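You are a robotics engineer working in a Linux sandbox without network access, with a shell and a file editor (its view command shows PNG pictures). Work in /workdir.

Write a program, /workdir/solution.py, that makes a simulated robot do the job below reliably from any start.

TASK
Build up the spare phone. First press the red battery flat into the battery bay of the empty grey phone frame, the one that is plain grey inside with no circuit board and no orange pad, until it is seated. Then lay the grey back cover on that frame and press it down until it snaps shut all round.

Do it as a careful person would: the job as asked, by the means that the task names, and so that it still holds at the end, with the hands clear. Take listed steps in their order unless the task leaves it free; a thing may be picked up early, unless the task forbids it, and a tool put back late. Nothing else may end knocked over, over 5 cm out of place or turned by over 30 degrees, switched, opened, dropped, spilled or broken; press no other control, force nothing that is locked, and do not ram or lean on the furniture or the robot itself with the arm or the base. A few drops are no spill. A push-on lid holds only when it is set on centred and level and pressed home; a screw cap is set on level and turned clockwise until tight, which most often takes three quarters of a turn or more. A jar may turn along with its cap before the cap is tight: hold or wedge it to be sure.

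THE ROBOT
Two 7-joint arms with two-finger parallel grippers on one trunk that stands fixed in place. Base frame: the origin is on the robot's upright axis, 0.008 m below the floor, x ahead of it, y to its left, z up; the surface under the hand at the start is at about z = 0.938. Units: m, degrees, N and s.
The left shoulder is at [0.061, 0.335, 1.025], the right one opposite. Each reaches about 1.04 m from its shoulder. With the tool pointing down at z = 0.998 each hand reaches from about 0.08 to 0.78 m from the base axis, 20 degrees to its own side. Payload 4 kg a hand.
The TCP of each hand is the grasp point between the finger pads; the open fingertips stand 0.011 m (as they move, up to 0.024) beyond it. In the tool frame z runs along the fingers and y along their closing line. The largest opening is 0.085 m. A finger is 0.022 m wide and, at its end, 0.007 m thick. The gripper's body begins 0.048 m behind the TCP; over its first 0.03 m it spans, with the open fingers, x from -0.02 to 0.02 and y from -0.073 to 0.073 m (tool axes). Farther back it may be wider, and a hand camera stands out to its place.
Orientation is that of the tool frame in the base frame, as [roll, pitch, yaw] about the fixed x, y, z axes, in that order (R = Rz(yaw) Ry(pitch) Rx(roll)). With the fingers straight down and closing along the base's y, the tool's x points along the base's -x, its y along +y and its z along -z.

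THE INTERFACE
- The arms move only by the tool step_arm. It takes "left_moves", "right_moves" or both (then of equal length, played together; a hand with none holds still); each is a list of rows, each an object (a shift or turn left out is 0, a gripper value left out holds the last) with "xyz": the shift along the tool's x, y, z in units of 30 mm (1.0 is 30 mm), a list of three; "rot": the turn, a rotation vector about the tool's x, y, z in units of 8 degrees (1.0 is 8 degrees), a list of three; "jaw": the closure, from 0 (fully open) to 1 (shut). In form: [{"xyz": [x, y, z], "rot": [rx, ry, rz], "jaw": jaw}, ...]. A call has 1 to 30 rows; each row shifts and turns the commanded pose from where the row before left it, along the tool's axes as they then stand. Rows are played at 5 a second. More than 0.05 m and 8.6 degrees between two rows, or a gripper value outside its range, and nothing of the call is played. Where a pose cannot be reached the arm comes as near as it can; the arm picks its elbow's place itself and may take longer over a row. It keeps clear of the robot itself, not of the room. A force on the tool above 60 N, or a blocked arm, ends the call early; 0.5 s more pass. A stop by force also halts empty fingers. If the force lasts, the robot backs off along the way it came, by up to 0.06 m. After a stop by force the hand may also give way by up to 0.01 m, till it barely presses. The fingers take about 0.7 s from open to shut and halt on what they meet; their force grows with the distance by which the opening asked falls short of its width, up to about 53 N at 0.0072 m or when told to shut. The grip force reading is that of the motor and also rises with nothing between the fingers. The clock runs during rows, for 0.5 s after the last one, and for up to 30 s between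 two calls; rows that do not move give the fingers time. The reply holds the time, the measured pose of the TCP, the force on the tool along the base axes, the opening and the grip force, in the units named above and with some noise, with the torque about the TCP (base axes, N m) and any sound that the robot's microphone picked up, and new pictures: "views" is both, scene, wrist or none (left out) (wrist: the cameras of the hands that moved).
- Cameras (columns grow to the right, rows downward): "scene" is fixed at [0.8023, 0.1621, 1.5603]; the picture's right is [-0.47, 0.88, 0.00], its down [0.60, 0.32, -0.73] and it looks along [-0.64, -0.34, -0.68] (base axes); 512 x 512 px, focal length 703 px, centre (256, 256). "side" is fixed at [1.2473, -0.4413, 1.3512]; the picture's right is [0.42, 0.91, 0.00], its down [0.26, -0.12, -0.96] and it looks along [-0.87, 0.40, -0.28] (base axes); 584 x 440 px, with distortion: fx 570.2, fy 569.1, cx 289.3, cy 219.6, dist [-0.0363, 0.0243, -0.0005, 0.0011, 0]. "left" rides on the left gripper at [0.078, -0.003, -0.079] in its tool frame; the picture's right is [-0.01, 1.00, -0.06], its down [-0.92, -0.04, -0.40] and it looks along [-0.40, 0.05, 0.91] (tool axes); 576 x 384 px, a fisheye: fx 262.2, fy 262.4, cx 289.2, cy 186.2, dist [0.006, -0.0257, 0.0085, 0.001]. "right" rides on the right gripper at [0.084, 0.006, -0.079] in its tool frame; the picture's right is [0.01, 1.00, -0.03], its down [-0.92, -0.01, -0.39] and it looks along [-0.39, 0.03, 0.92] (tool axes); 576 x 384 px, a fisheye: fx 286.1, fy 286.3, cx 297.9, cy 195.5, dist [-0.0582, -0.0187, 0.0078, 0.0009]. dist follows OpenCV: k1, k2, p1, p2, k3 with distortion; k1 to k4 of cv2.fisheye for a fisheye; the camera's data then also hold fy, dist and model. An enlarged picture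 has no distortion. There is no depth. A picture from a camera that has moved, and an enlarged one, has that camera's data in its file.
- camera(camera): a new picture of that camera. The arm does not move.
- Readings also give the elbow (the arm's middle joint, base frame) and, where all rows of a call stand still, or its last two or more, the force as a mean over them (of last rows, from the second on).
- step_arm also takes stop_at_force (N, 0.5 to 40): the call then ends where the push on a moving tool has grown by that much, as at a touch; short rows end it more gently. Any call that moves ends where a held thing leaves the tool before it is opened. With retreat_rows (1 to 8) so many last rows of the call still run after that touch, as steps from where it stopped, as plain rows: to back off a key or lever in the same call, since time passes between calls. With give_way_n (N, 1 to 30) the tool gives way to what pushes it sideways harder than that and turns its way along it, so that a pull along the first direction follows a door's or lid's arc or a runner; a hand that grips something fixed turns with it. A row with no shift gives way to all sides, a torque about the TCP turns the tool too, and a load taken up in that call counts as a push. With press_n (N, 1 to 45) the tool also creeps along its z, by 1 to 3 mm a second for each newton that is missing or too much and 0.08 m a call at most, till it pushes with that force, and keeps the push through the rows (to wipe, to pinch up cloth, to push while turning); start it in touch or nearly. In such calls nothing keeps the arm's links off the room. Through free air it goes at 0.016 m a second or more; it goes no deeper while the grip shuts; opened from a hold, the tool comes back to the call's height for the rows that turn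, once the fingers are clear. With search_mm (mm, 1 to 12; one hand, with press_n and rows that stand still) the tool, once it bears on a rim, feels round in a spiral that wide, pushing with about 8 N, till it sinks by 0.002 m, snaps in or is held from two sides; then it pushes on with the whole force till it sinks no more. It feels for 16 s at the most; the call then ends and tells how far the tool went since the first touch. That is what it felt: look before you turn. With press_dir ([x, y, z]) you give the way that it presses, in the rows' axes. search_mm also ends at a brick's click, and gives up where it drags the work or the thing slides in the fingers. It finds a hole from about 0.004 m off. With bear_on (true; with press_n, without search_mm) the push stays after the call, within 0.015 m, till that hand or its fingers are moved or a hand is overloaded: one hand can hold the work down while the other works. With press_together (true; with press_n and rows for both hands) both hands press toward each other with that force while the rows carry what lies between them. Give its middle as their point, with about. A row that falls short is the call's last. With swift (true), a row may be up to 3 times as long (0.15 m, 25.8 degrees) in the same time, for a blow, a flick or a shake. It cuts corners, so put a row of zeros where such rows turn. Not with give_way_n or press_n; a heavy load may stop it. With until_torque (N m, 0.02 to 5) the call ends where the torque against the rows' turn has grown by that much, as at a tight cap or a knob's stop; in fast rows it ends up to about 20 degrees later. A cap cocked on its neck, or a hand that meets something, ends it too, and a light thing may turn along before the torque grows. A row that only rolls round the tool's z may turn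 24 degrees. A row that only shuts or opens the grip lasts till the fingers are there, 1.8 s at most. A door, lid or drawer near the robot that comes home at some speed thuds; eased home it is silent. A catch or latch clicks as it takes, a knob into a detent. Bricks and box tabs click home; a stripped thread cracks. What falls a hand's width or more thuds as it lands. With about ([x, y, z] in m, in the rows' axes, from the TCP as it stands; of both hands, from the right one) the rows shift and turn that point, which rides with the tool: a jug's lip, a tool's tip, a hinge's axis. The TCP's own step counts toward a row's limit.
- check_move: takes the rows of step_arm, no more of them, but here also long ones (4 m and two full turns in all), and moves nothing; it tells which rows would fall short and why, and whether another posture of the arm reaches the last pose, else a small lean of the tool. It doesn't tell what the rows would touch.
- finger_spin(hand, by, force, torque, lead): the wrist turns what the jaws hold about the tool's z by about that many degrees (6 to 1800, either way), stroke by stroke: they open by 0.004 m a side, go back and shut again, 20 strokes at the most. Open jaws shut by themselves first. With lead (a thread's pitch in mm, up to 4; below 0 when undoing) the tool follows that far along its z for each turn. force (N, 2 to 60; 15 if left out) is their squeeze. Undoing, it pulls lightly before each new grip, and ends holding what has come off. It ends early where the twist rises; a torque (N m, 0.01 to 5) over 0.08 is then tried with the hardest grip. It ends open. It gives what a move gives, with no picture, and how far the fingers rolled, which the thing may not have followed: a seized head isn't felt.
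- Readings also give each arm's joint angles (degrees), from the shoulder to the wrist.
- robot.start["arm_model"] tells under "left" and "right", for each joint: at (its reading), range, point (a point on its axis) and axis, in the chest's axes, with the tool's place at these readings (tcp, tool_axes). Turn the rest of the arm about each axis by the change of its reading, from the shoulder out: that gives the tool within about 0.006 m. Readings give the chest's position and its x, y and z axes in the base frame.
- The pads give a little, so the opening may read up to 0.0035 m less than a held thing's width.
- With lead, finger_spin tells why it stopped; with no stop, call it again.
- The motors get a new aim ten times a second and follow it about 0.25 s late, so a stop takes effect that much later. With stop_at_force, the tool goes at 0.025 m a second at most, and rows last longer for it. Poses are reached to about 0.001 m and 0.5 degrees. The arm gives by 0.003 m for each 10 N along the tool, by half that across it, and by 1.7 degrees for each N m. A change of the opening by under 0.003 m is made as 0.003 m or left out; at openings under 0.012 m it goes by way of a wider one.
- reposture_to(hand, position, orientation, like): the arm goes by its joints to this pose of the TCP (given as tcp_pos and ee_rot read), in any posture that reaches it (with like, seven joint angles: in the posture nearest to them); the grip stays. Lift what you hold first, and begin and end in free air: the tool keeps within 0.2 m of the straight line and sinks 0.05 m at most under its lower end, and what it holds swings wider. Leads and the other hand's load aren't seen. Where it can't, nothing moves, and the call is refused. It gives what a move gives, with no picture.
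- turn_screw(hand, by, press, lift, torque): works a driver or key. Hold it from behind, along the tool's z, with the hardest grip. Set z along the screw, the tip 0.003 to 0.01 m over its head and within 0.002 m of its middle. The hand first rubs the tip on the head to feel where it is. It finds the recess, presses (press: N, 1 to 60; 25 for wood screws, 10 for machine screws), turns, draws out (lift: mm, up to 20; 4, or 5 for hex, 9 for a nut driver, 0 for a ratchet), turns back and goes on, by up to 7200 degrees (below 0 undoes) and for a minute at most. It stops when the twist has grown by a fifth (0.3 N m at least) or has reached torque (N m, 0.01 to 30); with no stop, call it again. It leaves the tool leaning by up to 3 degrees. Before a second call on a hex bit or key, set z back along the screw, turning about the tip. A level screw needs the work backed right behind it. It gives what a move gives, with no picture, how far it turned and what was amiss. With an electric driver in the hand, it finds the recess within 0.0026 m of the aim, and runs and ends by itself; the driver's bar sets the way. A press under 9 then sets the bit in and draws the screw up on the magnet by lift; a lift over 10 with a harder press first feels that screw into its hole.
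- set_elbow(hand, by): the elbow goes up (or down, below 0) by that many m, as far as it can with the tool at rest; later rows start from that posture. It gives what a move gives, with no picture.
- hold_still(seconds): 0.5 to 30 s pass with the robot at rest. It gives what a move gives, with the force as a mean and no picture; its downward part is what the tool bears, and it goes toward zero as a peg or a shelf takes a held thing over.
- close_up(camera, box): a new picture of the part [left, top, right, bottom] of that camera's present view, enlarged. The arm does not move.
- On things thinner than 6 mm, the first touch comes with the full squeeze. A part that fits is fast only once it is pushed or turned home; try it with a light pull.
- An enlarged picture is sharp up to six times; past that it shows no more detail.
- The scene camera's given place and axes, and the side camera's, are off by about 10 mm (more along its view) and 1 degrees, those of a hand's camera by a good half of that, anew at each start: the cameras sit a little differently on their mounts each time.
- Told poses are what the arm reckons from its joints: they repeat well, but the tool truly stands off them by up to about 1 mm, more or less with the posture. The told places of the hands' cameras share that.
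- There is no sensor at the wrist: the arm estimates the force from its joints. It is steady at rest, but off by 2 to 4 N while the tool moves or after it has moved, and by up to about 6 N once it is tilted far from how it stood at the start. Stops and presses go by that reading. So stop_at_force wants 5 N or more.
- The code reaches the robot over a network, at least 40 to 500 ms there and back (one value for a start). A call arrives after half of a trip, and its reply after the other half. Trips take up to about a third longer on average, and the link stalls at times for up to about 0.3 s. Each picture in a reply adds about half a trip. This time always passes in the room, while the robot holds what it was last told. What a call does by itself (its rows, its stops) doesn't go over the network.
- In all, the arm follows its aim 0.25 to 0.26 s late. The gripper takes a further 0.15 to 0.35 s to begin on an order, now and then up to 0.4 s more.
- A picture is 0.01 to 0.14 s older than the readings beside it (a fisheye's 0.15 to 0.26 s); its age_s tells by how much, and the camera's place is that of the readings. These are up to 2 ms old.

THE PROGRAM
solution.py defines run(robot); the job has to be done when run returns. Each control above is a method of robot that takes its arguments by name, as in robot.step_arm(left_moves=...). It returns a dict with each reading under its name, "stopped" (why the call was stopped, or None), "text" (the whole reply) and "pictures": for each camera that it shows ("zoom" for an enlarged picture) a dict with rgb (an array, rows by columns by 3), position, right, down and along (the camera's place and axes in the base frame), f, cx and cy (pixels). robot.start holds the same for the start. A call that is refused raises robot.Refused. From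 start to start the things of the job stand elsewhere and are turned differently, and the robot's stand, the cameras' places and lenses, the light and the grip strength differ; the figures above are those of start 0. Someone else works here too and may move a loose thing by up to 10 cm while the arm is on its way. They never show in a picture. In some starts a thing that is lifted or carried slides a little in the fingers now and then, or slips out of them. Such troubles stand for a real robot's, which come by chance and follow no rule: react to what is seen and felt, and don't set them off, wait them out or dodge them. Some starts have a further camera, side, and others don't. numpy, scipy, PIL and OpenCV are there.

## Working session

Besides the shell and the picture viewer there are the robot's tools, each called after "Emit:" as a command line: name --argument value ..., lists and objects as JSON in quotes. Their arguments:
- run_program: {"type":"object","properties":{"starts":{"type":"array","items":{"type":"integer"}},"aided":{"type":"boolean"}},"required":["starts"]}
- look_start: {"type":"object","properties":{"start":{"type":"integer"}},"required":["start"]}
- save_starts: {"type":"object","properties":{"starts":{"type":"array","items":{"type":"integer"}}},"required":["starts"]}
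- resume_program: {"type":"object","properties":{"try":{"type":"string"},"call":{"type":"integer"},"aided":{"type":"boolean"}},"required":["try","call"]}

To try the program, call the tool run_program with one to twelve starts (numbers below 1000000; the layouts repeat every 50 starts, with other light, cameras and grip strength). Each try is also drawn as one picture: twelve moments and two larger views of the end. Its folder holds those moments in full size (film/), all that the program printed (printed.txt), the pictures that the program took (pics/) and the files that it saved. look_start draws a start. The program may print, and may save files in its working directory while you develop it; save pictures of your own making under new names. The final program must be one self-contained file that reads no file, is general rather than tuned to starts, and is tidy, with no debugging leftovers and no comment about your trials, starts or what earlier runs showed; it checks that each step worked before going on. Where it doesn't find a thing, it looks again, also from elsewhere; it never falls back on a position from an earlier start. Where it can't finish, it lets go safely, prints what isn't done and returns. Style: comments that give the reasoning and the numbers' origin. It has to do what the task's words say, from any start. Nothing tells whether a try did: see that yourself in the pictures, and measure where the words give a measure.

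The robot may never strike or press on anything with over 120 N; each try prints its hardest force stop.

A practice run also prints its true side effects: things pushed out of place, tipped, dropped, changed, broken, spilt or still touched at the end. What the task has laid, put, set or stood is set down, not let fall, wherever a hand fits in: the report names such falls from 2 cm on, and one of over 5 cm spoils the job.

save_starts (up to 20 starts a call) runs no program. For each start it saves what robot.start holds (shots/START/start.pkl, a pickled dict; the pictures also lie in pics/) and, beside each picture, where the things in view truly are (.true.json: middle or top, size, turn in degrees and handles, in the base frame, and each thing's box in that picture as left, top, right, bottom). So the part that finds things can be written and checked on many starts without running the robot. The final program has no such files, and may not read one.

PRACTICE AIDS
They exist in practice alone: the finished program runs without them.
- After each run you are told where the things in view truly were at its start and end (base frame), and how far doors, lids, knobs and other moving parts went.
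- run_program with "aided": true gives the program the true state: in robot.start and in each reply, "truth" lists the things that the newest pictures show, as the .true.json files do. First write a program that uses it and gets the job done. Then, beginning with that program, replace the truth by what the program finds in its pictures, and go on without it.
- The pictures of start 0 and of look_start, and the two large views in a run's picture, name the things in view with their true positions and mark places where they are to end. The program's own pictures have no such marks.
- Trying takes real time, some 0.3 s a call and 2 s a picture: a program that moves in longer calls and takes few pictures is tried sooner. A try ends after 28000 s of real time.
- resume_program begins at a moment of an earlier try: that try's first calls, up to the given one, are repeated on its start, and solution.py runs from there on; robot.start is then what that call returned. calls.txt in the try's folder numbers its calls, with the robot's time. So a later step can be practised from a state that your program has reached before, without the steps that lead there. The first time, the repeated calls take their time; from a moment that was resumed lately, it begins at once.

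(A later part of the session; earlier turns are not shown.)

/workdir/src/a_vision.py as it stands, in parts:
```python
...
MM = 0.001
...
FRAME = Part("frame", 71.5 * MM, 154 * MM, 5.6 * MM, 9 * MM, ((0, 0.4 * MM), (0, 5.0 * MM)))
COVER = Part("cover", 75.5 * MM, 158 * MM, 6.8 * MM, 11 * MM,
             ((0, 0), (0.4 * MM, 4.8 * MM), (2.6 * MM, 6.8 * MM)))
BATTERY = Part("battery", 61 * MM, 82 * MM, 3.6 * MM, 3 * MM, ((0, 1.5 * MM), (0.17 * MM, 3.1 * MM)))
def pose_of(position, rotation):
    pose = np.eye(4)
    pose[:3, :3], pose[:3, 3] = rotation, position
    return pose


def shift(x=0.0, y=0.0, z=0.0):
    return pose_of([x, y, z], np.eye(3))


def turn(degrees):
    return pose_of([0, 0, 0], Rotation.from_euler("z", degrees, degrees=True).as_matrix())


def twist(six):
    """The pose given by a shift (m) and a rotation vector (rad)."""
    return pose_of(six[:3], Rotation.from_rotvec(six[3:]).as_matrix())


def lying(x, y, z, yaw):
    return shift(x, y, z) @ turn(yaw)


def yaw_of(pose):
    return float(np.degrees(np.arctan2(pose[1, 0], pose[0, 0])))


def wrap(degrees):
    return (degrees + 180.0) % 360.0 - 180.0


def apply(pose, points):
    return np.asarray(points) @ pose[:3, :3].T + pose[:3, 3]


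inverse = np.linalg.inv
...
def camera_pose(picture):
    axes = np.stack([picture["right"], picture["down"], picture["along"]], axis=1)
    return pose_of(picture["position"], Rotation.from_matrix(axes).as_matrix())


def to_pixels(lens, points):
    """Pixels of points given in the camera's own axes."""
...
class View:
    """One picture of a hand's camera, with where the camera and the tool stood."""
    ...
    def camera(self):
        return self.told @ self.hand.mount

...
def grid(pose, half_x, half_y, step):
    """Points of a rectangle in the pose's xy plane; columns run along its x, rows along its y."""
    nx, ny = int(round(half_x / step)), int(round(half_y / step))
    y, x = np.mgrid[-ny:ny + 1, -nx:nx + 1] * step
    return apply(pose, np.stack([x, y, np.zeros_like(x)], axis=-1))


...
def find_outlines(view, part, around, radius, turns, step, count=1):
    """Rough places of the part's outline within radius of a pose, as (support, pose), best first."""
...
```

```bash
cd /workdir && cat > src/b_hand.py <<'EOF'


class Trouble(Exception):
    """A step did not come out as planned; the job looks again and takes it up from there."""


WIDE_OPEN = 85.2 * MM
ROW_SHIFT, ROW_TURN, MOST_ROWS = 30 * MM, 8.0, 30
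SETTLE = [{}, {}]
TOUCH_FORCE = 7.0
REACH = 0.675


def down(x, y, z, yaw):
    """The tool's pose with the fingers straight down and the camera on the side towards yaw."""
    return lying(x, y, z, yaw) @ np.diag([1.0, -1.0, -1.0, 1.0])


class Hand:
    def __init__(self, robot, name):
        self.robot, self.name = robot, name
        self.side = 1 if name == "left" else -1
        self.shoulder = np.array([0.061, 0.335 * self.side])
        self.read(robot.start)
        self.lens = robot.start["pictures"].get(name) or robot.camera(camera=name)["pictures"][name]
        self.camera_in_tool = inverse(self.pose) @ camera_pose(self.lens)
        self.mount, self.calibrated = np.eye(4), False

    def read(self, reply):
        rotation = Rotation.from_euler("xyz", reply[f"{self.name}_ee_rot"], degrees=True)
        self.pose = pose_of(reply[f"{self.name}_tcp_pos"], rotation.as_matrix())
        self.opening = reply[f"{self.name}_gripper_width"]
        self.wrist = -self.side * reply[f"{self.name}_joint angles"][6]
        self.reply = reply

    def play(self, rows, **options):
        """Plays the rows; tells why they were cut short, or None."""
        for first in range(0, len(rows), MOST_ROWS):
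            moves = {f"{self.name}_moves": rows[first:first + MOST_ROWS]}
            self.read(self.robot.step_arm(**moves, **options))
            if self.reply["stopped"]:
                break
        return self.reply["stopped"]

    def bearing(self, pose):
        x, y = pose[:2, 3] - self.shoulder
        return float(np.degrees(np.arctan2(y, x)))

    def winding(self, pose):
        return wrap(yaw_of(pose) - self.bearing(pose))

    def stretch(self, pose):
        return float(np.linalg.norm(pose[:2, 3] - self.shoulder))

    def rows_to(self, target, step=ROW_SHIFT):
        start = self.pose
        swing = wrap(yaw_of(target) - yaw_of(start))
        winding = self.wrist + wrap(self.winding(start) - self.wrist)
        winding += swing - self.bearing(target) + self.bearing(start)
        if abs(winding) > (195 if abs(swing) < 15 else 180):
            swing -= 360 * np.sign(winding)
        travel = target[:3, 3] - start[:3, 3]
        lean = Rotation.from_matrix((turn(swing) @ start)[:3, :3].T @ target[:3, :3]).as_rotvec()
        degrees = abs(swing) + np.degrees(np.linalg.norm(lean))
        count = int(max(np.linalg.norm(travel) / step, degrees / ROW_TURN)) + 1
        rows, before = [], start
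        for share in np.linspace(0, 1, count + 1)[1:]:
            pose = turn(share * swing) @ start @ twist([0, 0, 0, *(share * lean)])
            pose[:3, 3] = start[:3, 3] + share * travel
            change, before = inverse(before) @ pose, pose
            spin = np.degrees(Rotation.from_matrix(change[:3, :3]).as_rotvec())
            rows.append({"xyz": (change[:3, 3] / ROW_SHIFT).tolist(), "rot": (spin / ROW_TURN).tolist()})
        return rows

    def move(self, target, opening=None, step=ROW_SHIFT):
        rows = self.rows_to(target, step)
        if opening is not None:
            rows[0]["jaw"] = 1 - opening / WIDE_OPEN
        stopped = self.play(rows + SETTLE)
        if stopped or np.linalg.norm(target[:3, 3] - self.pose[:3, 3]) > 5 * MM:
            raise Trouble(f"the {self.name} hand did not get there ({stopped or 'out of reach'})")

    def look(self):
        return View(self.robot.camera(camera=self.name)["pictures"][self.name], self)

    def zoom(self, part, pose, margin):
        """An enlarged picture of where the part should lie, or None if that is out of view."""
        points = grid(pose, part.width / 2 + margin, part.length / 2 + margin, 2 * MM).reshape(-1, 3)
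        pixels = to_pixels(self.lens, apply(inverse(self.pose @ self.camera_in_tool @ self.mount), points))
        size = self.lens["rgb"].shape[1::-1]
        low, high = np.clip(pixels.min(axis=0), 0, size), np.clip(pixels.max(axis=0), 0, size)
        if min(high - low) < 16:
            return None
        reply = self.robot.close_up(camera=self.name, box=[int(v) for v in (*low, *high)])
        return View(reply["pictures"]["zoom"], self)
EOF
cat > src/x_collect.py <<'EOF'


import pickle
def run(robot):
    log=[]
    H=[Hand(robot,'left'),Hand(robot,'right')]
    T={t['name']:t for t in robot.start['truth']}
    def keep(tag,v,guess=None):
        if v is not None: log.append(dict(tag=tag,hand=v.hand.name,pic=v.lens,opening=v.opening,cit=v.hand.camera_in_tool,guess=guess))
    def tp(n):
        t=T[n]; return lying(*t['centre'][:2],t['foot_top_z'][0],t['yaw'])
    for h in H:
        h.move(down(0.47,0.15*h.side-0.01,1.205,180)); print(h.name,h.reply[h.name+'_joint angles'],h.reply[h.name+'_elbow'])
    seen=[]
    for h in H:
        rep=robot.camera(camera=h.name); T.update({t['name']:t for t in rep['truth']})
        v=View(rep['pictures'][h.name],h); keep('survey',v)
        for sc,p in find_outlines(v,FRAME,lying(0.52,v.camera[1,3],0.933,0),0.27,np.arange(0,180,3),0.0025,5):
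            keep('cand',h.zoom(COVER,p,0.012),p)
        for sc,p in find_outlines(v,BATTERY,lying(0.52,v.camera[1,3],0.933,0),0.27,np.arange(0,180,5),0.0025,1):
            keep('bcand',h.zoom(BATTERY,p,0.012),p)
    def park(h):
        p=down(0.30,0.42*h.side,1.16,0); h.move(down(0.30,0.42*h.side,1.16,h.bearing(p)-90*h.side)); print('park',h.name,h.reply[h.name+'_joint angles'],h.reply[h.name+'_elbow'])
    fr=tp('spare phone frame')
    for h,o,n,part in ((H[0],H[1],'red phone battery',BATTERY),(H[1],H[0],'grey back cover',COVER)):
      try:
        park(o)
        p=tp(n)
        for w,back,up in ((-120,0.03,0.10),(-40,0.02,0.05),(40,0.04,0.09),(120,0.02,0.05)):
            h.move(down(*p[:2,3],p[2,3]+up,h.bearing(p)+w*h.side)@shift(-back)); print(w,h.reply[h.name+'_joint angles'],h.reply[h.name+'_elbow'])
            if w==-120:
                rep=robot.camera(camera=h.name); T.update({t['name']:t for t in rep['truth']}); print('moved',n,np.round(tp(n)[:3,3]-p[:3,3],3)); p=tp(n)
                keep('near',View(rep['pictures'][h.name],h))
            keep('cal',h.zoom(part,p,0.012),p)
        fr=tp('spare phone frame')
        if h.stretch(fr)<0.65:
            g=min((down(*fr[:2,3],fr[2,3]+0.04,yaw_of(fr)+a) for a in (90,-90)),key=lambda g:abs(h.winding(g)))
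            s=min((g@shift(-0.02,d) for d in (-0.085,0.085)),key=h.stretch)
            for tag,q in (('side',s),('over',g@shift(-0.02))):
                h.move(q); keep(tag,h.zoom(FRAME,fr,0.012),fr)
      except Trouble as e: print('TROUBLE',e,h.reply['text'])
    pickle.dump((log,T),open('log.pkl','wb'))
EOF
cat src/a_vision.py src/b_hand.py src/x_collect.py > solution.py; df -h . | tail -1
```

```text
/dev/vda        252G  1.8G   80G   3% /
```

Emit:
run_program --starts '[1,9]' --aided true

```text
start 1: the program ran to its end; ended at 60 s after 44 calls; force stops 0; side effects: none; picture: runs/009_start1/film.png
truly, at the start (base frame, m): spare phone frame middle [0.445, 0.022, 0.926], turned 81.0 degrees; red phone battery middle [0.489, 0.141, 0.925], turned 107.0 degrees; grey back cover middle [0.514, -0.159, 0.927], turned -169.0 degrees; scrap shield can middle [0.633, 0.108, 0.932], turned -169.0 degrees; scrap shield can middle [0.647, 0.121, 0.932], turned 71.0 degrees; steel scrap dish middle [0.644, 0.111, 0.933], turned 71.0 degrees; scrap shield can middle [0.651, 0.102, 0.932], turned -49.0 degrees; corroded green board middle [0.668, 0.294, 0.925], turned 179.0 degrees; cleaner start button middle [0.759, 0.244, 0.997], slid to -0.0 (shut 0.0, open 0.003); battery bracket middle [0.693, -0.111, 0.93], turned to 0.0 degrees (shut 0.0, open 95.0); green phone battery middle [0.686, -0.075, 0.927], turned -137.0 degrees; hot plate dial middle [0.772, 0.072, 0.981], turned to 0.0 degrees (shut 0.0, open 90.0); black phone under repair middle [0.7, -0.089, 0.927], turned -137.0 degrees
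truly, at the end (base frame, m): spare phone frame middle [0.445, 0.022, 0.926], turned 81.0 degrees; red phone battery middle [0.489, 0.141, 0.925], turned 107.0 degrees; grey back cover middle [0.514, -0.159, 0.927], turned -169.0 degrees; scrap shield can middle [0.633, 0.108, 0.932], turned -169.0 degrees; steel scrap dish middle [0.644, 0.111, 0.933], turned 71.0 degrees; scrap shield can middle [0.651, 0.102, 0.932], turned -49.0 degrees; scrap shield can middle [0.647, 0.121, 0.932], turned 71.0 degrees; green phone battery middle [0.686, -0.075, 0.927], turned -137.0 degrees; black phone under repair middle [0.7, -0.089, 0.927], turned -137.0 degrees; battery bracket middle [0.693, -0.111, 0.93], turned to 0.0 degrees (shut 0.0, open 95.0); bracket screw middle [0.703, -0.122, 0.931], turned to 0.0 degrees (shut 0.0, open 720.0); hot plate dial middle [0.772, 0.072, 0.981], turned to 0.0 degrees (shut 0.0, open 90.0); corroded green board middle [0.668, 0.294, 0.925], turned 179.0 degrees; black spudger middle [0.853, -0.094, 0.926], turned 63.0 degrees
truly, parts that move: cleaner start button slides from 0 (shut) to 3 (open) mm: -0 at the start, -0 to -0 on the way, -0 at the end; battery bracket turns from 0 (shut) to 95 (open) degrees: 0 at the start, 0 to 0 on the way, 0 at the end; hot plate dial turns from 0 (shut) to 90 (open) degrees: 0 at the start, 0 to 0 on the way, 0 at the end; bracket screw turns from 0 (shut) to 720 (open) degrees: 0 at the start, 0 to 0 on the way, 0 at the end; cleaner lid turns from 0 (shut) to 100 (open) degrees: -0 at the start, -0 to -0 on the way, -0 at the end; alcohol dispenser dish slides from 0 (shut) to 5 (open) mm: -0 at the start, -0 to -0 on the way, -0 at the end; phone power key slides from 0 (shut) to 1 (open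) mm: -0 at the start, -0 to -0 on the way, -0 at the end
left [9.0, 23.9, -31.1, 49.8, 12.7, 109.0, 146.4] [0.2259, 0.3102, 1.4112]
right [23.7, 19.9, 2.4, 52.7, -0.9, 107.4, 158.4] [0.1939, -0.2771, 1.4198]
park right [4.6, -9.1, 20.4, 93.4, 3.0, 95.1, 86.2] [-0.0039, -0.341, 1.441]
-120 [6.4, 27.1, -22.9, 77.7, 10.6, 77.2, 114.9] [0.249, 0.3151, 1.4001]
moved red phone battery [0. 0. 0.]
-40 [17.8, 23.6, -6.1, 90.6, 2.7, 66.1, 39.8] [0.2211, 0.284, 1.4112]
40 [33.2, 19.4, 8.8, 89.1, -3.1, 71.6, -39.7] [0.1809, 0.2581, 1.4211]
120 [43.2, 27.6, 27.0, 86.5, -13.1, 69.1, -109.4] [0.2081, 0.199, 1.396]
park left [11.1, -9.6, 25.5, 93.6, 4.1, 95.0, 85.2] [-0.0053, 0.349, 1.4401]
-120 [20.4, 27.4, 4.5, 74.7, -1.9, 78.1, 125.4] [0.2442, -0.2668, 1.3982]
moved grey back cover [0. 0. 0.]
-40 [32.9, 26.0, 21.5, 87.8, -10.4, 68.2, 51.6] [0.2199, -0.2329, 1.4019]
40 [51.9, 24.4, 42.2, 87.2, -16.9, 74.5, -26.4] [0.175, -0.195, 1.406]
120 [56.2, 37.5, 59.0, 83.6, -32.0, 77.1, -94.3] [0.2119, -0.118, 1.3551]

start 9: the program ran to its end; ended at 68 s after 44 calls; force stops 0; side effects: none; picture: runs/009_start9/film.png
truly, at the start (base frame, m): spare phone frame middle [0.411, -0.136, 0.929], turned -172.0 degrees; grey back cover middle [0.505, -0.147, 0.93], turned -169.0 degrees; red phone battery middle [0.466, 0.169, 0.928], turned 108.0 degrees; battery bracket middle [0.648, -0.056, 0.933], turned to 0.0 degrees (shut 0.0, open 95.0); scrap shield can middle [0.615, 0.133, 0.935], turned 174.0 degrees; steel scrap dish middle [0.626, 0.132, 0.936], turned 54.0 degrees; scrap shield can middle [0.63, 0.122, 0.935], turned -66.0 degrees; scrap shield can middle [0.632, 0.141, 0.935], turned 54.0 degrees; black phone under repair middle [0.67, -0.064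, 0.93], turned 131.0 degrees; black back cover middle [0.684, -0.278, 0.93], turned -167.0 degrees; customer phone middle [0.684, -0.278, 0.929], turned -167.0 degrees; green phone battery middle [0.685, -0.051, 0.93], turned 131.0 degrees; alcohol dispenser dish middle [0.701, -0.429, 1.012], slid to -0.0 (shut 0.0, open 0.005); hot plate dial middle [0.735, 0.111, 0.984], turned to 0.0 degrees (shut 0.0, open 90.0); corroded green board middle [0.62, 0.319, 0.928], turned -170.0 degrees; alcohol dispenser middle [0.701, -0.429, 0.965], turned 69.0 degrees
truly, at the end (base frame, m): spare phone frame middle [0.411, -0.136, 0.929], turned -172.0 degrees; grey back cover middle [0.505, -0.147, 0.93], turned -169.0 degrees; bracket screw middle [0.637, -0.066, 0.934], turned to 0.0 degrees (shut 0.0, open 720.0); battery bracket middle [0.648, -0.056, 0.933], turned to 0.0 degrees (shut 0.0, open 95.0); black phone under repair middle [0.67, -0.064, 0.93], turned 131.0 degrees; green phone battery middle [0.685, -0.051, 0.93], turned 131.0 degrees; black back cover middle [0.684, -0.278, 0.93], turned -167.0 degrees; customer phone middle [0.684, -0.278, 0.929], turned -167.0 degrees; red phone battery middle [0.466, 0.169, 0.928], turned 108.0 degrees; scrap shield can middle [0.615, 0.133, 0.935], turned 174.0 degrees; scrap shield can middle [0.63, 0.122, 0.935], turned -66.0 degrees; steel scrap dish middle [0.626, 0.132, 0.936], turned 54.0 degrees; scrap shield can middle [0.632, 0.141, 0.935], turned 54.0 degrees; coin vibration motor middle [0.782, -0.198, 0.941], turned -173.0 degrees; small steel strip middle [0.799, -0.196, 0.94], turned -173.0 degrees; alcohol dispenser middle [0.701, -0.429, 0.965], turned 69.0 degrees
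truly, parts that move: battery bracket turns from 0 (shut) to 95 (open) degrees: 0 at the start, 0 to 0 on the way, 0 at the end; alcohol dispenser dish slides from 0 (shut) to 5 (open) mm: -0 at the start, -0 to -0 on the way, -0 at the end; hot plate dial turns from 0 (shut) to 90 (open) degrees: 0 at the start, 0 to 0 on the way, 0 at the end; cleaner start button slides from 0 (shut) to 3 (open) mm: -0 at the start, -0 to -0 on the way, -0 at the end; bracket screw turns from 0 (shut) to 720 (open) degrees: 0 at the start, 0 to 0 on the way, 0 at the end; phone power key slides from 0 (shut) to 1 (open) mm: -0 at the start, -0 to -0 on the way, -0 at the end; cleaner lid turns from 0 (shut) to 100 (open) degrees: -0 at the start, -0 to -0 on the way, -0 at the end
left [24.7, 21.2, -0.1, 50.9, 0.1, 107.8, 155.5] [0.1998, 0.2708, 1.417]
right [0.9, 24.4, -42.2, 51.5, 17.1, 109.1, 145.3] [0.2302, -0.3341, 1.41]
park right [-36.3, -7.7, -12.4, 92.3, -1.8, 95.2, 94.1] [0.0098, -0.2999, 1.442]
-120 [23.7, 20.8, 7.9, 84.7, -2.9, 74.9, 126.6] [0.2001, 0.2753, 1.4181]
moved red phone battery [0. 0. 0.]
-40 [36.6, 19.8, 23.2, 97.0, -8.7, 65.0, 51.3] [0.1799, 0.2481, 1.42]
40 [54.5, 16.8, 38.8, 95.5, -10.9, 71.4, -31.0] [0.1379, 0.2318, 1.4259]
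120 [60.8, 29.8, 57.0, 93.1, -26.0, 71.6, -96.4] [0.172, 0.147, 1.3871]
park left [29.8, -12.8, 37.9, 93.7, 8.0, 96.0, 78.8] [-0.0139, 0.3799, 1.4364]
-120 [-2.4, 31.7, -38.1, 74.3, 19.4, 80.5, 108.2] [0.2771, -0.346, 1.385]
moved grey back cover [0. 0. 0.]
-40 [7.7, 26.1, -19.3, 87.4, 8.9, 67.9, 34.3] [0.243, -0.311, 1.4031]
40 [23.3, 21.0, -2.9, 86.1, 1.0, 72.8, -43.3] [0.1999, -0.275, 1.418]
120 [33.5, 28.1, 14.7, 83.0, -7.3, 69.9, -114.8] [0.23, -0.224, 1.3951]
```

View /workdir/runs/009_start9/film.png

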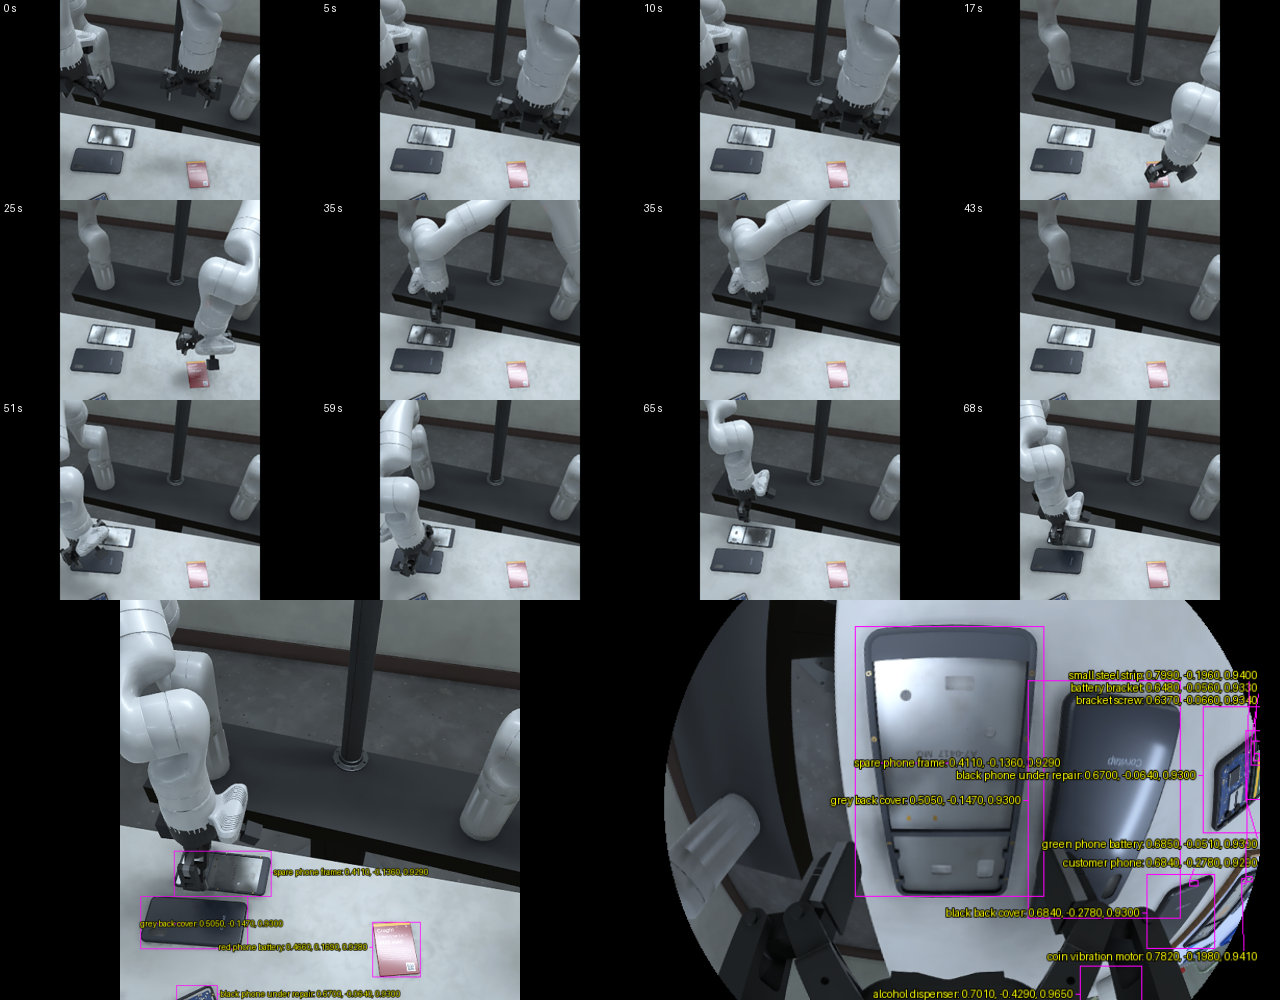

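Emit:
run_program --starts '[2,3,4,6,8,10,12,14,16,17]' --aided true

```text
start 2: the program ran to its end; ended at 63 s after 44 calls; force stops 0; side effects: none; picture: runs/010_start2/film.png
truly, at the start (base frame, m): spare phone frame middle [0.488, -0.079, 0.93], turned 113.0 degrees; red phone battery middle [0.532, 0.081, 0.929], turned 85.0 degrees; grey back cover middle [0.527, -0.242, 0.931], turned -165.0 degrees; scrap shield can middle [0.681, 0.0, 0.936], turned -151.0 degrees; scrap shield can middle [0.691, 0.017, 0.936], turned 89.0 degrees; steel scrap dish middle [0.691, 0.006, 0.937], turned 89.0 degrees; scrap shield can middle [0.7, 0.0, 0.936], turned -31.0 degrees; corroded green board middle [0.709, 0.198, 0.929], turned 162.0 degrees; battery bracket middle [0.683, -0.187, 0.934], turned to 0.0 degrees (shut 0.0, open 95.0); cleaner start button middle [0.794, 0.151, 1.001], slid to -0.0 (shut 0.0, open 0.003); black phone under repair middle [0.705, -0.18, 0.931], turned 168.0 degrees; green phone battery middle [0.709, -0.161, 0.931], turned 168.0 degrees; phone power key middle [0.648, -0.408, 0.931], slid to -0.0 (shut 0.0, open 0.001); hot plate dial middle [0.793, -0.022, 0.985], turned to 0.0 degrees (shut 0.0, open 90.0); black back cover middle [0.689, -0.396, 0.931], turned 168.0 degrees; customer phone middle [0.689, -0.396, 0.93], turned 168.0 degrees
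truly, at the end (base frame, m): spare phone frame middle [0.488, -0.079, 0.93], turned 113.0 degrees; grey back cover middle [0.527, -0.242, 0.931], turned -165.0 degrees; red phone battery middle [0.532, 0.081, 0.929], turned 85.0 degrees; scrap shield can middle [0.681, 0.0, 0.936], turned -151.0 degrees; battery bracket middle [0.683, -0.187, 0.934], turned to 0.0 degrees (shut 0.0, open 95.0); steel scrap dish middle [0.691, 0.006, 0.937], turned 89.0 degrees; bracket screw middle [0.68, -0.202, 0.935], turned to 0.0 degrees (shut 0.0, open 720.0); scrap shield can middle [0.691, 0.017, 0.936], turned 89.0 degrees; scrap shield can middle [0.7, 0.0, 0.936], turned -31.0 degrees; green phone battery middle [0.709, -0.161, 0.931], turned 168.0 degrees; black phone under repair middle [0.705, -0.18, 0.931], turned 168.0 degrees; hot plate dial middle [0.793, -0.022, 0.985], turned to 0.0 degrees (shut 0.0, open 90.0); corroded green board middle [0.709, 0.198, 0.929], turned 162.0 degrees; cleaner start button middle [0.794, 0.151, 1.001], slid to -0.0 (shut 0.0, open 0.003); black spudger middle [0.868, -0.204, 0.93], turned 111.0 degrees; screen hot plate middle [0.898, 0.007, 0.961], turned -94.0 degrees
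truly, parts that move: battery bracket turns from 0 (shut) to 95 (open) degrees: 0 at the start, 0 to 0 on the way, 0 at the end; cleaner start button slides from 0 (shut) to 3 (open) mm: -0 at the start, -0 to -0 on the way, -0 at the end; phone power key slides from 0 (shut) to 1 (open) mm: -0 at the start, -0 to -0 on the way, -0 at the end; hot plate dial turns from 0 (shut) to 90 (open) degrees: 0 at the start, 0 to 0 on the way, 0 at the end; bracket screw turns from 0 (shut) to 720 (open) degrees: 0 at the start, 0 to 0 on the way, 0 at the end; alcohol dispenser dish slides from 0 (shut) to 5 (open) mm: -0 at the start, -0 to -0 on the way, -0 at the end; cleaner lid turns from 0 (shut) to 100 (open) degrees: -0 at the start, -0 to -0 on the way, -0 at the end; curing lamp button slides from 0 (shut) to 3 (open) mm: -0 at the start, -0 to -0 on the way, -0 at the end
left [12.4, 23.0, -23.6, 50.1, 9.5, 108.5, 148.7] [0.2191, 0.3011, 1.4129]
right [-4.8, 27.9, -58.0, 51.3, 25.2, 111.0, 139.6] [0.251, -0.3539, 1.399]
park right [-57.2, -8.3, -29.4, 91.9, -4.1, 95.4, 97.9] [0.0199, -0.2802, 1.441]
-120 [17.0, 35.5, -16.4, 61.6, 9.7, 84.2, 116.9] [0.2938, 0.2649, 1.369]
moved red phone battery [0. 0. 0.]
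-40 [27.3, 31.6, 1.9, 76.2, -1.2, 72.6, 42.9] [0.258, 0.234, 1.3829]
40 [43.0, 28.1, 20.7, 75.9, -9.8, 77.4, -34.1] [0.2101, 0.1979, 1.3949]
120 [48.9, 37.7, 37.1, 71.2, -22.3, 78.2, -104.8] [0.2359, 0.1381, 1.3551]
park left [29.5, -11.9, 38.6, 93.5, 7.4, 95.9, 79.9] [-0.009, 0.3771, 1.437]
-120 [-19.2, 33.5, -48.0, 74.9, 24.4, 82.1, 104.3] [0.2731, -0.412, 1.378]
moved grey back cover [0. 0. 0.]
-40 [-9.5, 26.4, -27.8, 88.5, 13.0, 67.9, 30.5] [0.2409, -0.366, 1.4031]
40 [6.4, 20.8, -10.5, 86.6, 4.0, 73.2, -45.9] [0.2079, -0.319, 1.4189]
120 [16.4, 27.1, 6.1, 83.7, -3.0, 69.5, -118.6] [0.2461, -0.2811, 1.3989]

start 3: the program ran to its end; ended at 46 s after 40 calls; force stops 0; side effects: none; picture: runs/010_start3/film.png
truly, at the start (base frame, m): spare phone frame middle [0.545, 0.176, 0.935], turned 15.0 degrees; grey back cover middle [0.475, -0.122, 0.936], turned -165.0 degrees; red phone battery middle [0.442, 0.198, 0.934], turned 88.0 degrees; battery bracket middle [0.647, -0.009, 0.939], turned to 0.0 degrees (shut 0.0, open 95.0); black phone under repair middle [0.669, -0.015, 0.936], turned 135.0 degrees; green phone battery middle [0.683, 0.0, 0.936], turned 135.0 degrees; black back cover middle [0.671, -0.245, 0.936], turned 171.0 degrees; customer phone middle [0.671, -0.245, 0.935], turned 171.0 degrees; scrap shield can middle [0.628, 0.201, 0.94], turned -142.0 degrees; scrap shield can middle [0.635, 0.219, 0.94], turned 98.0 degrees; steel scrap dish middle [0.637, 0.208, 0.942], turned 98.0 degrees; corroded green board middle [0.619, 0.345, 0.933], turned 176.0 degrees; scrap shield can middle [0.647, 0.204, 0.94], turned -22.0 degrees; black spudger middle [0.767, -0.044, 0.934], turned 145.0 degrees; hot plate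 dial middle [0.73, 0.141, 0.99], turned to 0.0 degrees (shut 0.0, open 90.0); cleaner start button middle [0.711, 0.312, 1.005], slid to -0.0 (shut 0.0, open 0.003)
truly, at the end (base frame, m): spare phone frame middle [0.577, 0.09, 0.935], turned 15.0 degrees; grey back cover middle [0.475, -0.122, 0.936], turned -165.0 degrees; battery bracket middle [0.647, -0.009, 0.939], turned to 0.0 degrees (shut 0.0, open 95.0); black phone under repair middle [0.669, -0.015, 0.936], turned 135.0 degrees; phone power key middle [0.63, -0.259, 0.935], slid to -0.0 (shut 0.0, open 0.001); green phone battery middle [0.683, 0.0, 0.936], turned 135.0 degrees; black back cover middle [0.671, -0.245, 0.936], turned 171.0 degrees; customer phone middle [0.671, -0.245, 0.935], turned 171.0 degrees; black spudger middle [0.767, -0.044, 0.934], turned 145.0 degrees; red phone battery middle [0.442, 0.198, 0.934], turned 88.0 degrees; scrap shield can middle [0.628, 0.201, 0.94], turned -142.0 degrees; hot plate dial middle [0.73, 0.141, 0.99], turned to 0.0 degrees (shut 0.0, open 90.0); steel scrap dish middle [0.637, 0.208, 0.942], turned 98.0 degrees; scrap shield can middle [0.647, 0.204, 0.94], turned -22.0 degrees; scrap shield can middle [0.635, 0.219, 0.94], turned 98.0 degrees; alcohol dispenser middle [0.657, -0.435, 0.971], turned 85.0 degrees
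truly, parts that move: battery bracket turns from 0 (shut) to 95 (open) degrees: 0 at the start, 0 to 0 on the way, 0 at the end; hot plate dial turns from 0 (shut) to 90 (open) degrees: 0 at the start, 0 to 0 on the way, 0 at the end; cleaner start button slides from 0 (shut) to 3 (open) mm: -0 at the start, -0 to -0 on the way, -0 at the end; alcohol dispenser dish slides from 0 (shut) to 5 (open) mm: -0 at the start, -0 to -0 on the way, -0 at the end; bracket screw turns from 0 (shut) to 720 (open) degrees: 0 at the start, 0 to 0 on the way, 0 at the end; phone power key slides from 0 (shut) to 1 (open) mm: -0 at the start, -0 to -0 on the way, -0 at the end; cleaner lid turns from 0 (shut) to 100 (open) degrees: -0 at the start, -0 to -0 on the way, -0 at the end
left [171.1, -30.9, 109.5, 52.4, 31.7, 112.8, 134.8] [0.2711, 0.349, 1.3891]
right [14.0, 20.8, -15.1, 52.1, 5.5, 107.7, 153.5] [0.205, -0.3, 1.4191]
park right [-10.8, -8.0, 8.1, 92.7, 1.1, 95.2, 89.8] [0.0032, -0.325, 1.4419]
-120 [150.7, -25.7, 117.1, 91.0, 23.3, 77.8, 103.5] [0.2221, 0.404, 1.4059]
moved red phone battery [0. 0. 0.]
-40 [156.2, -19.6, 130.1, 103.1, 16.4, 64.7, 28.2] [0.1909, 0.3713, 1.4229]
40 [157.1, -14.8, 126.3, 100.7, 12.7, 70.8, -54.4] [0.1601, 0.3549, 1.4331]
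120 [163.2, -23.6, 130.7, 98.2, 19.0, 67.3, -137.9] [0.222, 0.362, 1.412]
park left [85.0, -36.2, 51.3, 93.6, 28.8, 108.6, 40.9] [0.0461, 0.574, 1.3669]
-120 [13.5, 25.6, -15.5, 77.3, 6.8, 78.3, 118.0] [0.2371, -0.2931, 1.4048]
moved grey back cover [0. 0. 0.]
-40 [26.0, 22.4, 1.8, 90.7, -0.8, 67.0, 43.3] [0.206, -0.2652, 1.414]
40 [41.3, 18.3, 15.7, 89.2, -5.0, 72.9, -37.6] [0.1638, -0.2461, 1.424]
120 [50.3, 27.5, 33.5, 86.5, -15.6, 70.9, -107.4] [0.1912, -0.182, 1.3959]

start 4: the program ran to its end; ended at 70 s after 44 calls; force stops 0; side effects: none; picture: runs/010_start4/film.png
truly, at the start (base frame, m): spare phone frame middle [0.404, -0.061, 0.924], turned 167.0 degrees; red phone battery middle [0.483, 0.094, 0.923], turned 80.0 degrees; grey back cover middle [0.488, -0.242, 0.925], turned -166.0 degrees; scrap shield can middle [0.634, 0.099, 0.929], turned -127.0 degrees; scrap shield can middle [0.636, 0.118, 0.929], turned 113.0 degrees; steel scrap dish middle [0.64, 0.108, 0.931], turned 113.0 degrees; scrap shield can middle [0.651, 0.106, 0.929], turned -7.0 degrees; corroded green board middle [0.668, 0.203, 0.922], turned 172.0 degrees; cleaner start button middle [0.747, 0.168, 0.994], slid to -0.0 (shut 0.0, open 0.003); battery bracket middle [0.654, -0.181, 0.928], turned to 0.0 degrees (shut 0.0, open 95.0); green phone battery middle [0.652, -0.144, 0.925], turned -144.0 degrees; black phone under repair middle [0.664, -0.161, 0.925], turned -144.0 degrees
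truly, at the end (base frame, m): spare phone frame middle [0.404, -0.061, 0.924], turned 167.0 degrees; grey back cover middle [0.488, -0.242, 0.925], turned -166.0 degrees; red phone battery middle [0.483, 0.094, 0.923], turned 80.0 degrees; green phone battery middle [0.652, -0.144, 0.925], turned -144.0 degrees; battery bracket middle [0.654, -0.181, 0.928], turned to 0.0 degrees (shut 0.0, open 95.0); black phone under repair middle [0.664, -0.161, 0.925], turned -144.0 degrees; bracket screw middle [0.663, -0.194, 0.929], turned to 0.0 degrees (shut 0.0, open 720.0); scrap shield can middle [0.634, 0.099, 0.929], turned -127.0 degrees; steel scrap dish middle [0.64, 0.108, 0.931], turned 113.0 degrees; scrap shield can middle [0.636, 0.118, 0.929], turned 113.0 degrees; scrap shield can middle [0.651, 0.106, 0.929], turned -7.0 degrees; hot plate dial middle [0.753, -0.004, 0.979], turned to 0.0 degrees (shut 0.0, open 90.0); corroded green board middle [0.668, 0.203, 0.922], turned 172.0 degrees; black back cover middle [0.656, -0.391, 0.925], turned -172.0 degrees; customer phone middle [0.656, -0.391, 0.924], turned -172.0 degrees; cleaner start button middle [0.747, 0.168, 0.994], slid to -0.0 (shut 0.0, open 0.003)
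truly, parts that move: cleaner start button slides from 0 (shut) to 3 (open) mm: -0 at the start, -0 to -0 on the way, -0 at the end; battery bracket turns from 0 (shut) to 95 (open) degrees: 0 at the start, 0 to 0 on the way, 0 at the end; hot plate dial turns from 0 (shut) to 90 (open) degrees: 0 at the start, 0 to 0 on the way, 0 at the end; cleaner lid turns from 0 (shut) to 100 (open) degrees: -0 at the start, -0 to -0 on the way, -0 at the end; bracket screw turns from 0 (shut) to 720 (open) degrees: 0 at the start, 0 to 0 on the way, 0 at the end; phone power key slides from 0 (shut) to 1 (open) mm: -0 at the start, -0 to -0 on the way, -0 at the end; alcohol dispenser dish slides from 0 (shut) to 5 (open) mm: -0 at the start, -0 to -0 on the way, -0 at the end
left [22.9, 21.5, -3.2, 50.5, 1.2, 108.1, 154.4] [0.2041, 0.2751, 1.4159]
right [23.4, 20.1, 1.8, 52.5, -0.6, 107.6, 158.1] [0.195, -0.278, 1.4199]
park right [4.1, -9.2, 20.0, 93.3, 3.0, 95.2, 86.6] [-0.004, -0.3399, 1.4408]
-120 [27.3, 27.2, 2.2, 75.3, -1.2, 77.4, 124.7] [0.2339, 0.2461, 1.399]
moved red phone battery [0. 0. 0.]
-40 [40.4, 26.0, 19.6, 88.0, -9.1, 67.8, 50.8] [0.2059, 0.214, 1.402]
40 [58.3, 23.7, 38.2, 87.4, -14.8, 73.8, -29.0] [0.156, 0.1871, 1.4089]
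120 [63.5, 36.5, 56.3, 83.9, -30.5, 76.1, -95.1] [0.181, 0.1059, 1.3598]
park left [28.3, -12.0, 37.7, 93.8, 7.2, 95.8, 79.8] [-0.0109, 0.376, 1.4369]
-120 [14.8, 21.1, 9.9, 85.3, -3.8, 73.9, 127.5] [0.209, -0.2962, 1.4171]
moved grey back cover [0. 0. 0.]
-40 [28.2, 20.1, 25.2, 98.0, -9.2, 63.9, 52.3] [0.1922, -0.266, 1.419]
40 [46.7, 18.0, 42.1, 95.9, -12.5, 71.1, -29.5] [0.1568, -0.237, 1.424]
120 [52.3, 31.6, 60.6, 93.6, -28.5, 72.2, -94.0] [0.2051, -0.157, 1.3799]

start 6: the program ran to its end; ended at 64 s after 44 calls; force stops 0; side effects: none; picture: runs/010_start6/film.png
truly, at the start (base frame, m): spare phone frame middle [0.527, -0.063, 0.928], turned -96.0 degrees; red phone battery middle [0.521, 0.106, 0.927], turned 99.0 degrees; scrap shield can middle [0.679, 0.071, 0.934], turned -155.0 degrees; scrap shield can middle [0.69, 0.087, 0.934], turned 85.0 degrees; steel scrap dish middle [0.689, 0.076, 0.935], turned 85.0 degrees; scrap shield can middle [0.698, 0.069, 0.934], turned -35.0 degrees; grey back cover middle [0.522, -0.213, 0.929], turned 168.0 degrees; corroded green board middle [0.714, 0.228, 0.927], turned 167.0 degrees; cleaner start button middle [0.794, 0.19, 0.999], slid to -0.0 (shut 0.0, open 0.003); battery bracket middle [0.676, -0.119, 0.932], turned to 0.0 degrees (shut 0.0, open 95.0); hot plate dial middle [0.793, 0.017, 0.983], turned to 0.0 degrees (shut 0.0, open 90.0); green phone battery middle [0.712, -0.11, 0.929], turned 136.0 degrees; black phone under repair middle [0.698, -0.125, 0.929], turned 136.0 degrees
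truly, at the end (base frame, m): spare phone frame middle [0.591, -0.001, 0.928], turned -98.0 degrees; red phone battery middle [0.521, 0.106, 0.927], turned 99.0 degrees; scrap shield can middle [0.679, 0.071, 0.934], turned -155.0 degrees; steel scrap dish middle [0.689, 0.076, 0.935], turned 85.0 degrees; scrap shield can middle [0.698, 0.069, 0.934], turned -35.0 degrees; scrap shield can middle [0.69, 0.087, 0.934], turned 85.0 degrees; battery bracket middle [0.676, -0.119, 0.932], turned to 0.0 degrees (shut 0.0, open 95.0); bracket screw middle [0.665, -0.13, 0.933], turned to 0.0 degrees (shut 0.0, open 720.0); black phone under repair middle [0.698, -0.125, 0.929], turned 136.0 degrees; green phone battery middle [0.712, -0.11, 0.929], turned 136.0 degrees; grey back cover middle [0.522, -0.213, 0.929], turned 168.0 degrees; hot plate dial middle [0.793, 0.017, 0.983], turned to 0.0 degrees (shut 0.0, open 90.0); corroded green board middle [0.714, 0.228, 0.927], turned 167.0 degrees; black spudger middle [0.858, -0.153, 0.928], turned 45.0 degrees; screen hot plate middle [0.898, 0.047, 0.958], turned -94.0 degrees; ultrasonic cleaner middle [0.884, 0.223, 0.972], turned -94.0 degrees
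truly, parts that move: cleaner start button slides from 0 (shut) to 3 (open) mm: -0 at the start, -0 to -0 on the way, -0 at the end; battery bracket turns from 0 (shut) to 95 (open) degrees: 0 at the start, 0 to 0 on the way, 0 at the end; hot plate dial turns from 0 (shut) to 90 (open) degrees: 0 at the start, 0 to 0 on the way, 0 at the end; phone power key slides from 0 (shut) to 1 (open) mm: -0 at the start, -0 to -0 on the way, -0 at the end; bracket screw turns from 0 (shut) to 720 (open) degrees: 0 at the start, 0 to 0 on the way, 0 at the end; alcohol dispenser dish slides from 0 (shut) to 5 (open) mm: -0 at the start, -0 to -0 on the way, -0 at the end; cleaner lid turns from 0 (shut) to 100 (open) degrees: -0 at the start, -0 to -0 on the way, -0 at the end
left [11.9, 23.1, -24.7, 50.0, 10.0, 108.5, 148.3] [0.22, 0.302, 1.4133]
right [52.1, 24.6, 57.6, 54.0, -22.1, 110.8, 174.9] [0.1771, -0.193, 1.405]
park right [49.4, -17.2, 49.2, 94.0, 13.0, 97.2, 70.4] [-0.0121, -0.4261, 1.4281]
-120 [13.6, 32.5, -17.3, 67.4, 9.2, 81.4, 116.9] [0.2789, 0.2829, 1.3809]
moved red phone battery [0. 0. 0.]
-40 [25.1, 28.7, 1.4, 81.5, -0.7, 69.6, 42.9] [0.246, 0.249, 1.3939]
40 [40.5, 25.3, 18.0, 80.6, -7.6, 75.3, -35.9] [0.2019, 0.217, 1.404]
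120 [48.2, 35.0, 36.3, 76.5, -20.5, 75.4, -105.2] [0.2279, 0.1522, 1.3671]
park left [15.8, -10.1, 28.9, 93.5, 4.9, 95.1, 83.9] [-0.0062, 0.355, 1.4401]
-120 [39.9, 31.2, 49.3, 77.4, -23.2, 81.7, 143.3] [0.2352, -0.1938, 1.382]
moved grey back cover [0. 0. 0.]
-40 [53.6, 37.3, 70.2, 90.5, -35.8, 77.9, 75.6] [0.222, -0.1269, 1.3562]
40 [64.6, 46.4, 93.8, 89.1, -46.4, 93.2, 2.1] [0.204, -0.056, 1.3098]
120 [57.8, 59.4, 99.2, 85.4, -59.6, 100.4, -72.0] [0.265, -0.0279, 1.2341]

start 8: the program ran to its end; ended at 58 s after 44 calls; force stops 0; side effects: none; picture: runs/010_start8/film.png
truly, at the start (base frame, m): spare phone frame middle [0.553, -0.053, 0.934], turned -26.0 degrees; red phone battery middle [0.486, 0.086, 0.933], turned 77.0 degrees; scrap shield can middle [0.638, 0.082, 0.939], turned -145.0 degrees; scrap shield can middle [0.646, 0.099, 0.939], turned 95.0 degrees; steel scrap dish middle [0.647, 0.088, 0.94], turned 95.0 degrees; scrap shield can middle [0.657, 0.084, 0.939], turned -25.0 degrees; corroded green board middle [0.692, 0.197, 0.932], turned 162.0 degrees; grey back cover middle [0.477, -0.243, 0.934], turned -168.0 degrees; cleaner start button middle [0.773, 0.152, 1.004], slid to -0.0 (shut 0.0, open 0.003); hot plate dial middle [0.764, -0.02, 0.989], turned to 0.0 degrees (shut 0.0, open 90.0); battery bracket middle [0.647, -0.143, 0.938], turned to 0.0 degrees (shut 0.0, open 95.0); black phone under repair middle [0.667, -0.154, 0.934], turned 123.0 degrees; green phone battery middle [0.684, -0.143, 0.935], turned 123.0 degrees; ultrasonic cleaner middle [0.864, 0.181, 0.977], turned -97.0 degrees
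truly, at the end (base frame, m): spare phone frame middle [0.462, -0.035, 0.934], turned -28.0 degrees; red phone battery middle [0.486, 0.086, 0.933], turned 77.0 degrees; grey back cover middle [0.477, -0.243, 0.934], turned -168.0 degrees; bracket screw middle [0.634, -0.151, 0.939], turned to 0.0 degrees (shut 0.0, open 720.0); battery bracket middle [0.647, -0.143, 0.938], turned to 0.0 degrees (shut 0.0, open 95.0); scrap shield can middle [0.638, 0.082, 0.939], turned -145.0 degrees; black phone under repair middle [0.667, -0.154, 0.934], turned 123.0 degrees; steel scrap dish middle [0.647, 0.088, 0.94], turned 95.0 degrees; scrap shield can middle [0.657, 0.084, 0.939], turned -25.0 degrees; scrap shield can middle [0.646, 0.099, 0.939], turned 95.0 degrees; green phone battery middle [0.684, -0.143, 0.935], turned 123.0 degrees; hot plate dial middle [0.764, -0.02, 0.989], turned to 0.0 degrees (shut 0.0, open 90.0); corroded green board middle [0.692, 0.197, 0.932], turned 162.0 degrees; cleaner start button middle [0.773, 0.152, 1.004], slid to -0.0 (shut 0.0, open 0.003); black back cover middle [0.643, -0.392, 0.935], turned 178.0 degrees; customer phone middle [0.643, -0.392, 0.934], turned 178.0 degrees
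truly, parts that move: cleaner start button slides from 0 (shut) to 3 (open) mm: -0 at the start, -0 to -0 on the way, -0 at the end; hot plate dial turns from 0 (shut) to 90 (open) degrees: 0 at the start, 0 to 0 on the way, 0 at the end; battery bracket turns from 0 (shut) to 95 (open) degrees: 0 at the start, 0 to 0 on the way, 0 at the end; phone power key slides from 0 (shut) to 1 (open) mm: -0 at the start, -0 to -0 on the way, -0 at the end; bracket screw turns from 0 (shut) to 720 (open) degrees: 0 at the start, 0 to 0 on the way, 0 at the end; alcohol dispenser dish slides from 0 (shut) to 5 (open) mm: -0 at the start, -0 to -0 on the way, -0 at the end
left [7.1, 24.3, -35.0, 49.9, 14.5, 109.1, 145.2] [0.2301, 0.315, 1.4101]
right [24.0, 19.9, 2.9, 52.6, -1.0, 107.4, 158.5] [0.1941, -0.2769, 1.42]
park right [5.0, -9.1, 20.9, 93.3, 3.1, 95.2, 86.3] [-0.0041, -0.3409, 1.4409]
-120 [11.1, 30.8, -27.9, 71.5, 14.1, 81.0, 112.9] [0.2699, 0.2951, 1.3881]
moved red phone battery [0. 0. 0.]
-40 [21.4, 26.3, -10.2, 85.1, 4.8, 69.0, 37.8] [0.2351, 0.268, 1.402]
40 [36.3, 21.7, 5.5, 84.1, -2.3, 74.1, -40.3] [0.1891, 0.242, 1.416]
120 [46.4, 29.9, 24.0, 80.5, -12.2, 72.2, -111.2] [0.2112, 0.1799, 1.3882]
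park left [-20.2, -7.9, 0.1, 92.4, 0.2, 95.3, 90.8] [0.0042, 0.3148, 1.442]
-120 [16.4, 19.3, 11.5, 86.1, -4.0, 75.1, 128.0] [0.196, -0.2959, 1.4211]
moved grey back cover [0. 0. 0.]
-40 [29.9, 18.3, 26.6, 98.7, -8.7, 65.1, 51.6] [0.1801, -0.2678, 1.4229]
40 [47.1, 15.6, 41.7, 96.4, -11.1, 72.3, -30.5] [0.1449, -0.249, 1.429]
120 [52.6, 28.1, 58.3, 94.6, -24.9, 71.3, -97.0] [0.1901, -0.174, 1.3931]

start 10: the program ran to its end; ended at 49 s after 43 calls; force stops 0; side effects: none; picture: runs/010_start10/film.png
truly, at the start (base frame, m): spare phone frame middle [0.483, -0.019, 0.94], turned -136.0 degrees; grey back cover middle [0.506, -0.233, 0.941], turned 159.0 degrees; red phone battery middle [0.492, 0.088, 0.939], turned 77.0 degrees; bracket screw middle [0.661, -0.185, 0.945], turned to 0.0 degrees (shut 0.0, open 720.0); scrap shield can middle [0.656, 0.083, 0.945], turned -129.0 degrees; scrap shield can middle [0.659, 0.102, 0.945], turned 111.0 degrees; battery bracket middle [0.663, -0.17, 0.944], turned to 0.0 degrees (shut 0.0, open 95.0); steel scrap dish middle [0.663, 0.092, 0.947], turned 111.0 degrees; black back cover middle [0.65, -0.394, 0.941], turned 176.0 degrees; customer phone middle [0.65, -0.394, 0.94], turned 176.0 degrees; scrap shield can middle [0.674, 0.09, 0.945], turned -9.0 degrees; black phone under repair middle [0.684, -0.161, 0.94], turned 174.0 degrees; green phone battery middle [0.686, -0.141, 0.941], turned 174.0 degrees; alcohol dispenser dish middle [0.619, -0.538, 1.023], slid to -0.0 (shut 0.0, open 0.005); alcohol dispenser middle [0.619, -0.538, 0.976], turned 61.0 degrees; corroded green board middle [0.703, 0.209, 0.938], turned 166.0 degrees
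truly, at the end (base frame, m): spare phone frame middle [0.483, -0.019, 0.94], turned -136.0 degrees; red phone battery middle [0.492, 0.088, 0.939], turned 77.0 degrees; grey back cover middle [0.506, -0.233, 0.941], turned 159.0 degrees; scrap shield can middle [0.656, 0.083, 0.945], turned -129.0 degrees; steel scrap dish middle [0.663, 0.092, 0.947], turned 111.0 degrees; scrap shield can middle [0.659, 0.102, 0.945], turned 111.0 degrees; battery bracket middle [0.663, -0.17, 0.944], turned to 0.0 degrees (shut 0.0, open 95.0); scrap shield can middle [0.674, 0.09, 0.945], turned -9.0 degrees; bracket screw middle [0.661, -0.185, 0.945], turned to 0.0 degrees (shut 0.0, open 720.0); green phone battery middle [0.686, -0.141, 0.941], turned 174.0 degrees; black phone under repair middle [0.684, -0.161, 0.94], turned 174.0 degrees; hot plate dial middle [0.773, -0.02, 0.995], turned to 0.0 degrees (shut 0.0, open 90.0); corroded green board middle [0.703, 0.209, 0.938], turned 166.0 degrees; black back cover middle [0.65, -0.394, 0.941], turned 176.0 degrees; screen hot plate middle [0.879, 0.006, 0.97], turned -96.0 degrees
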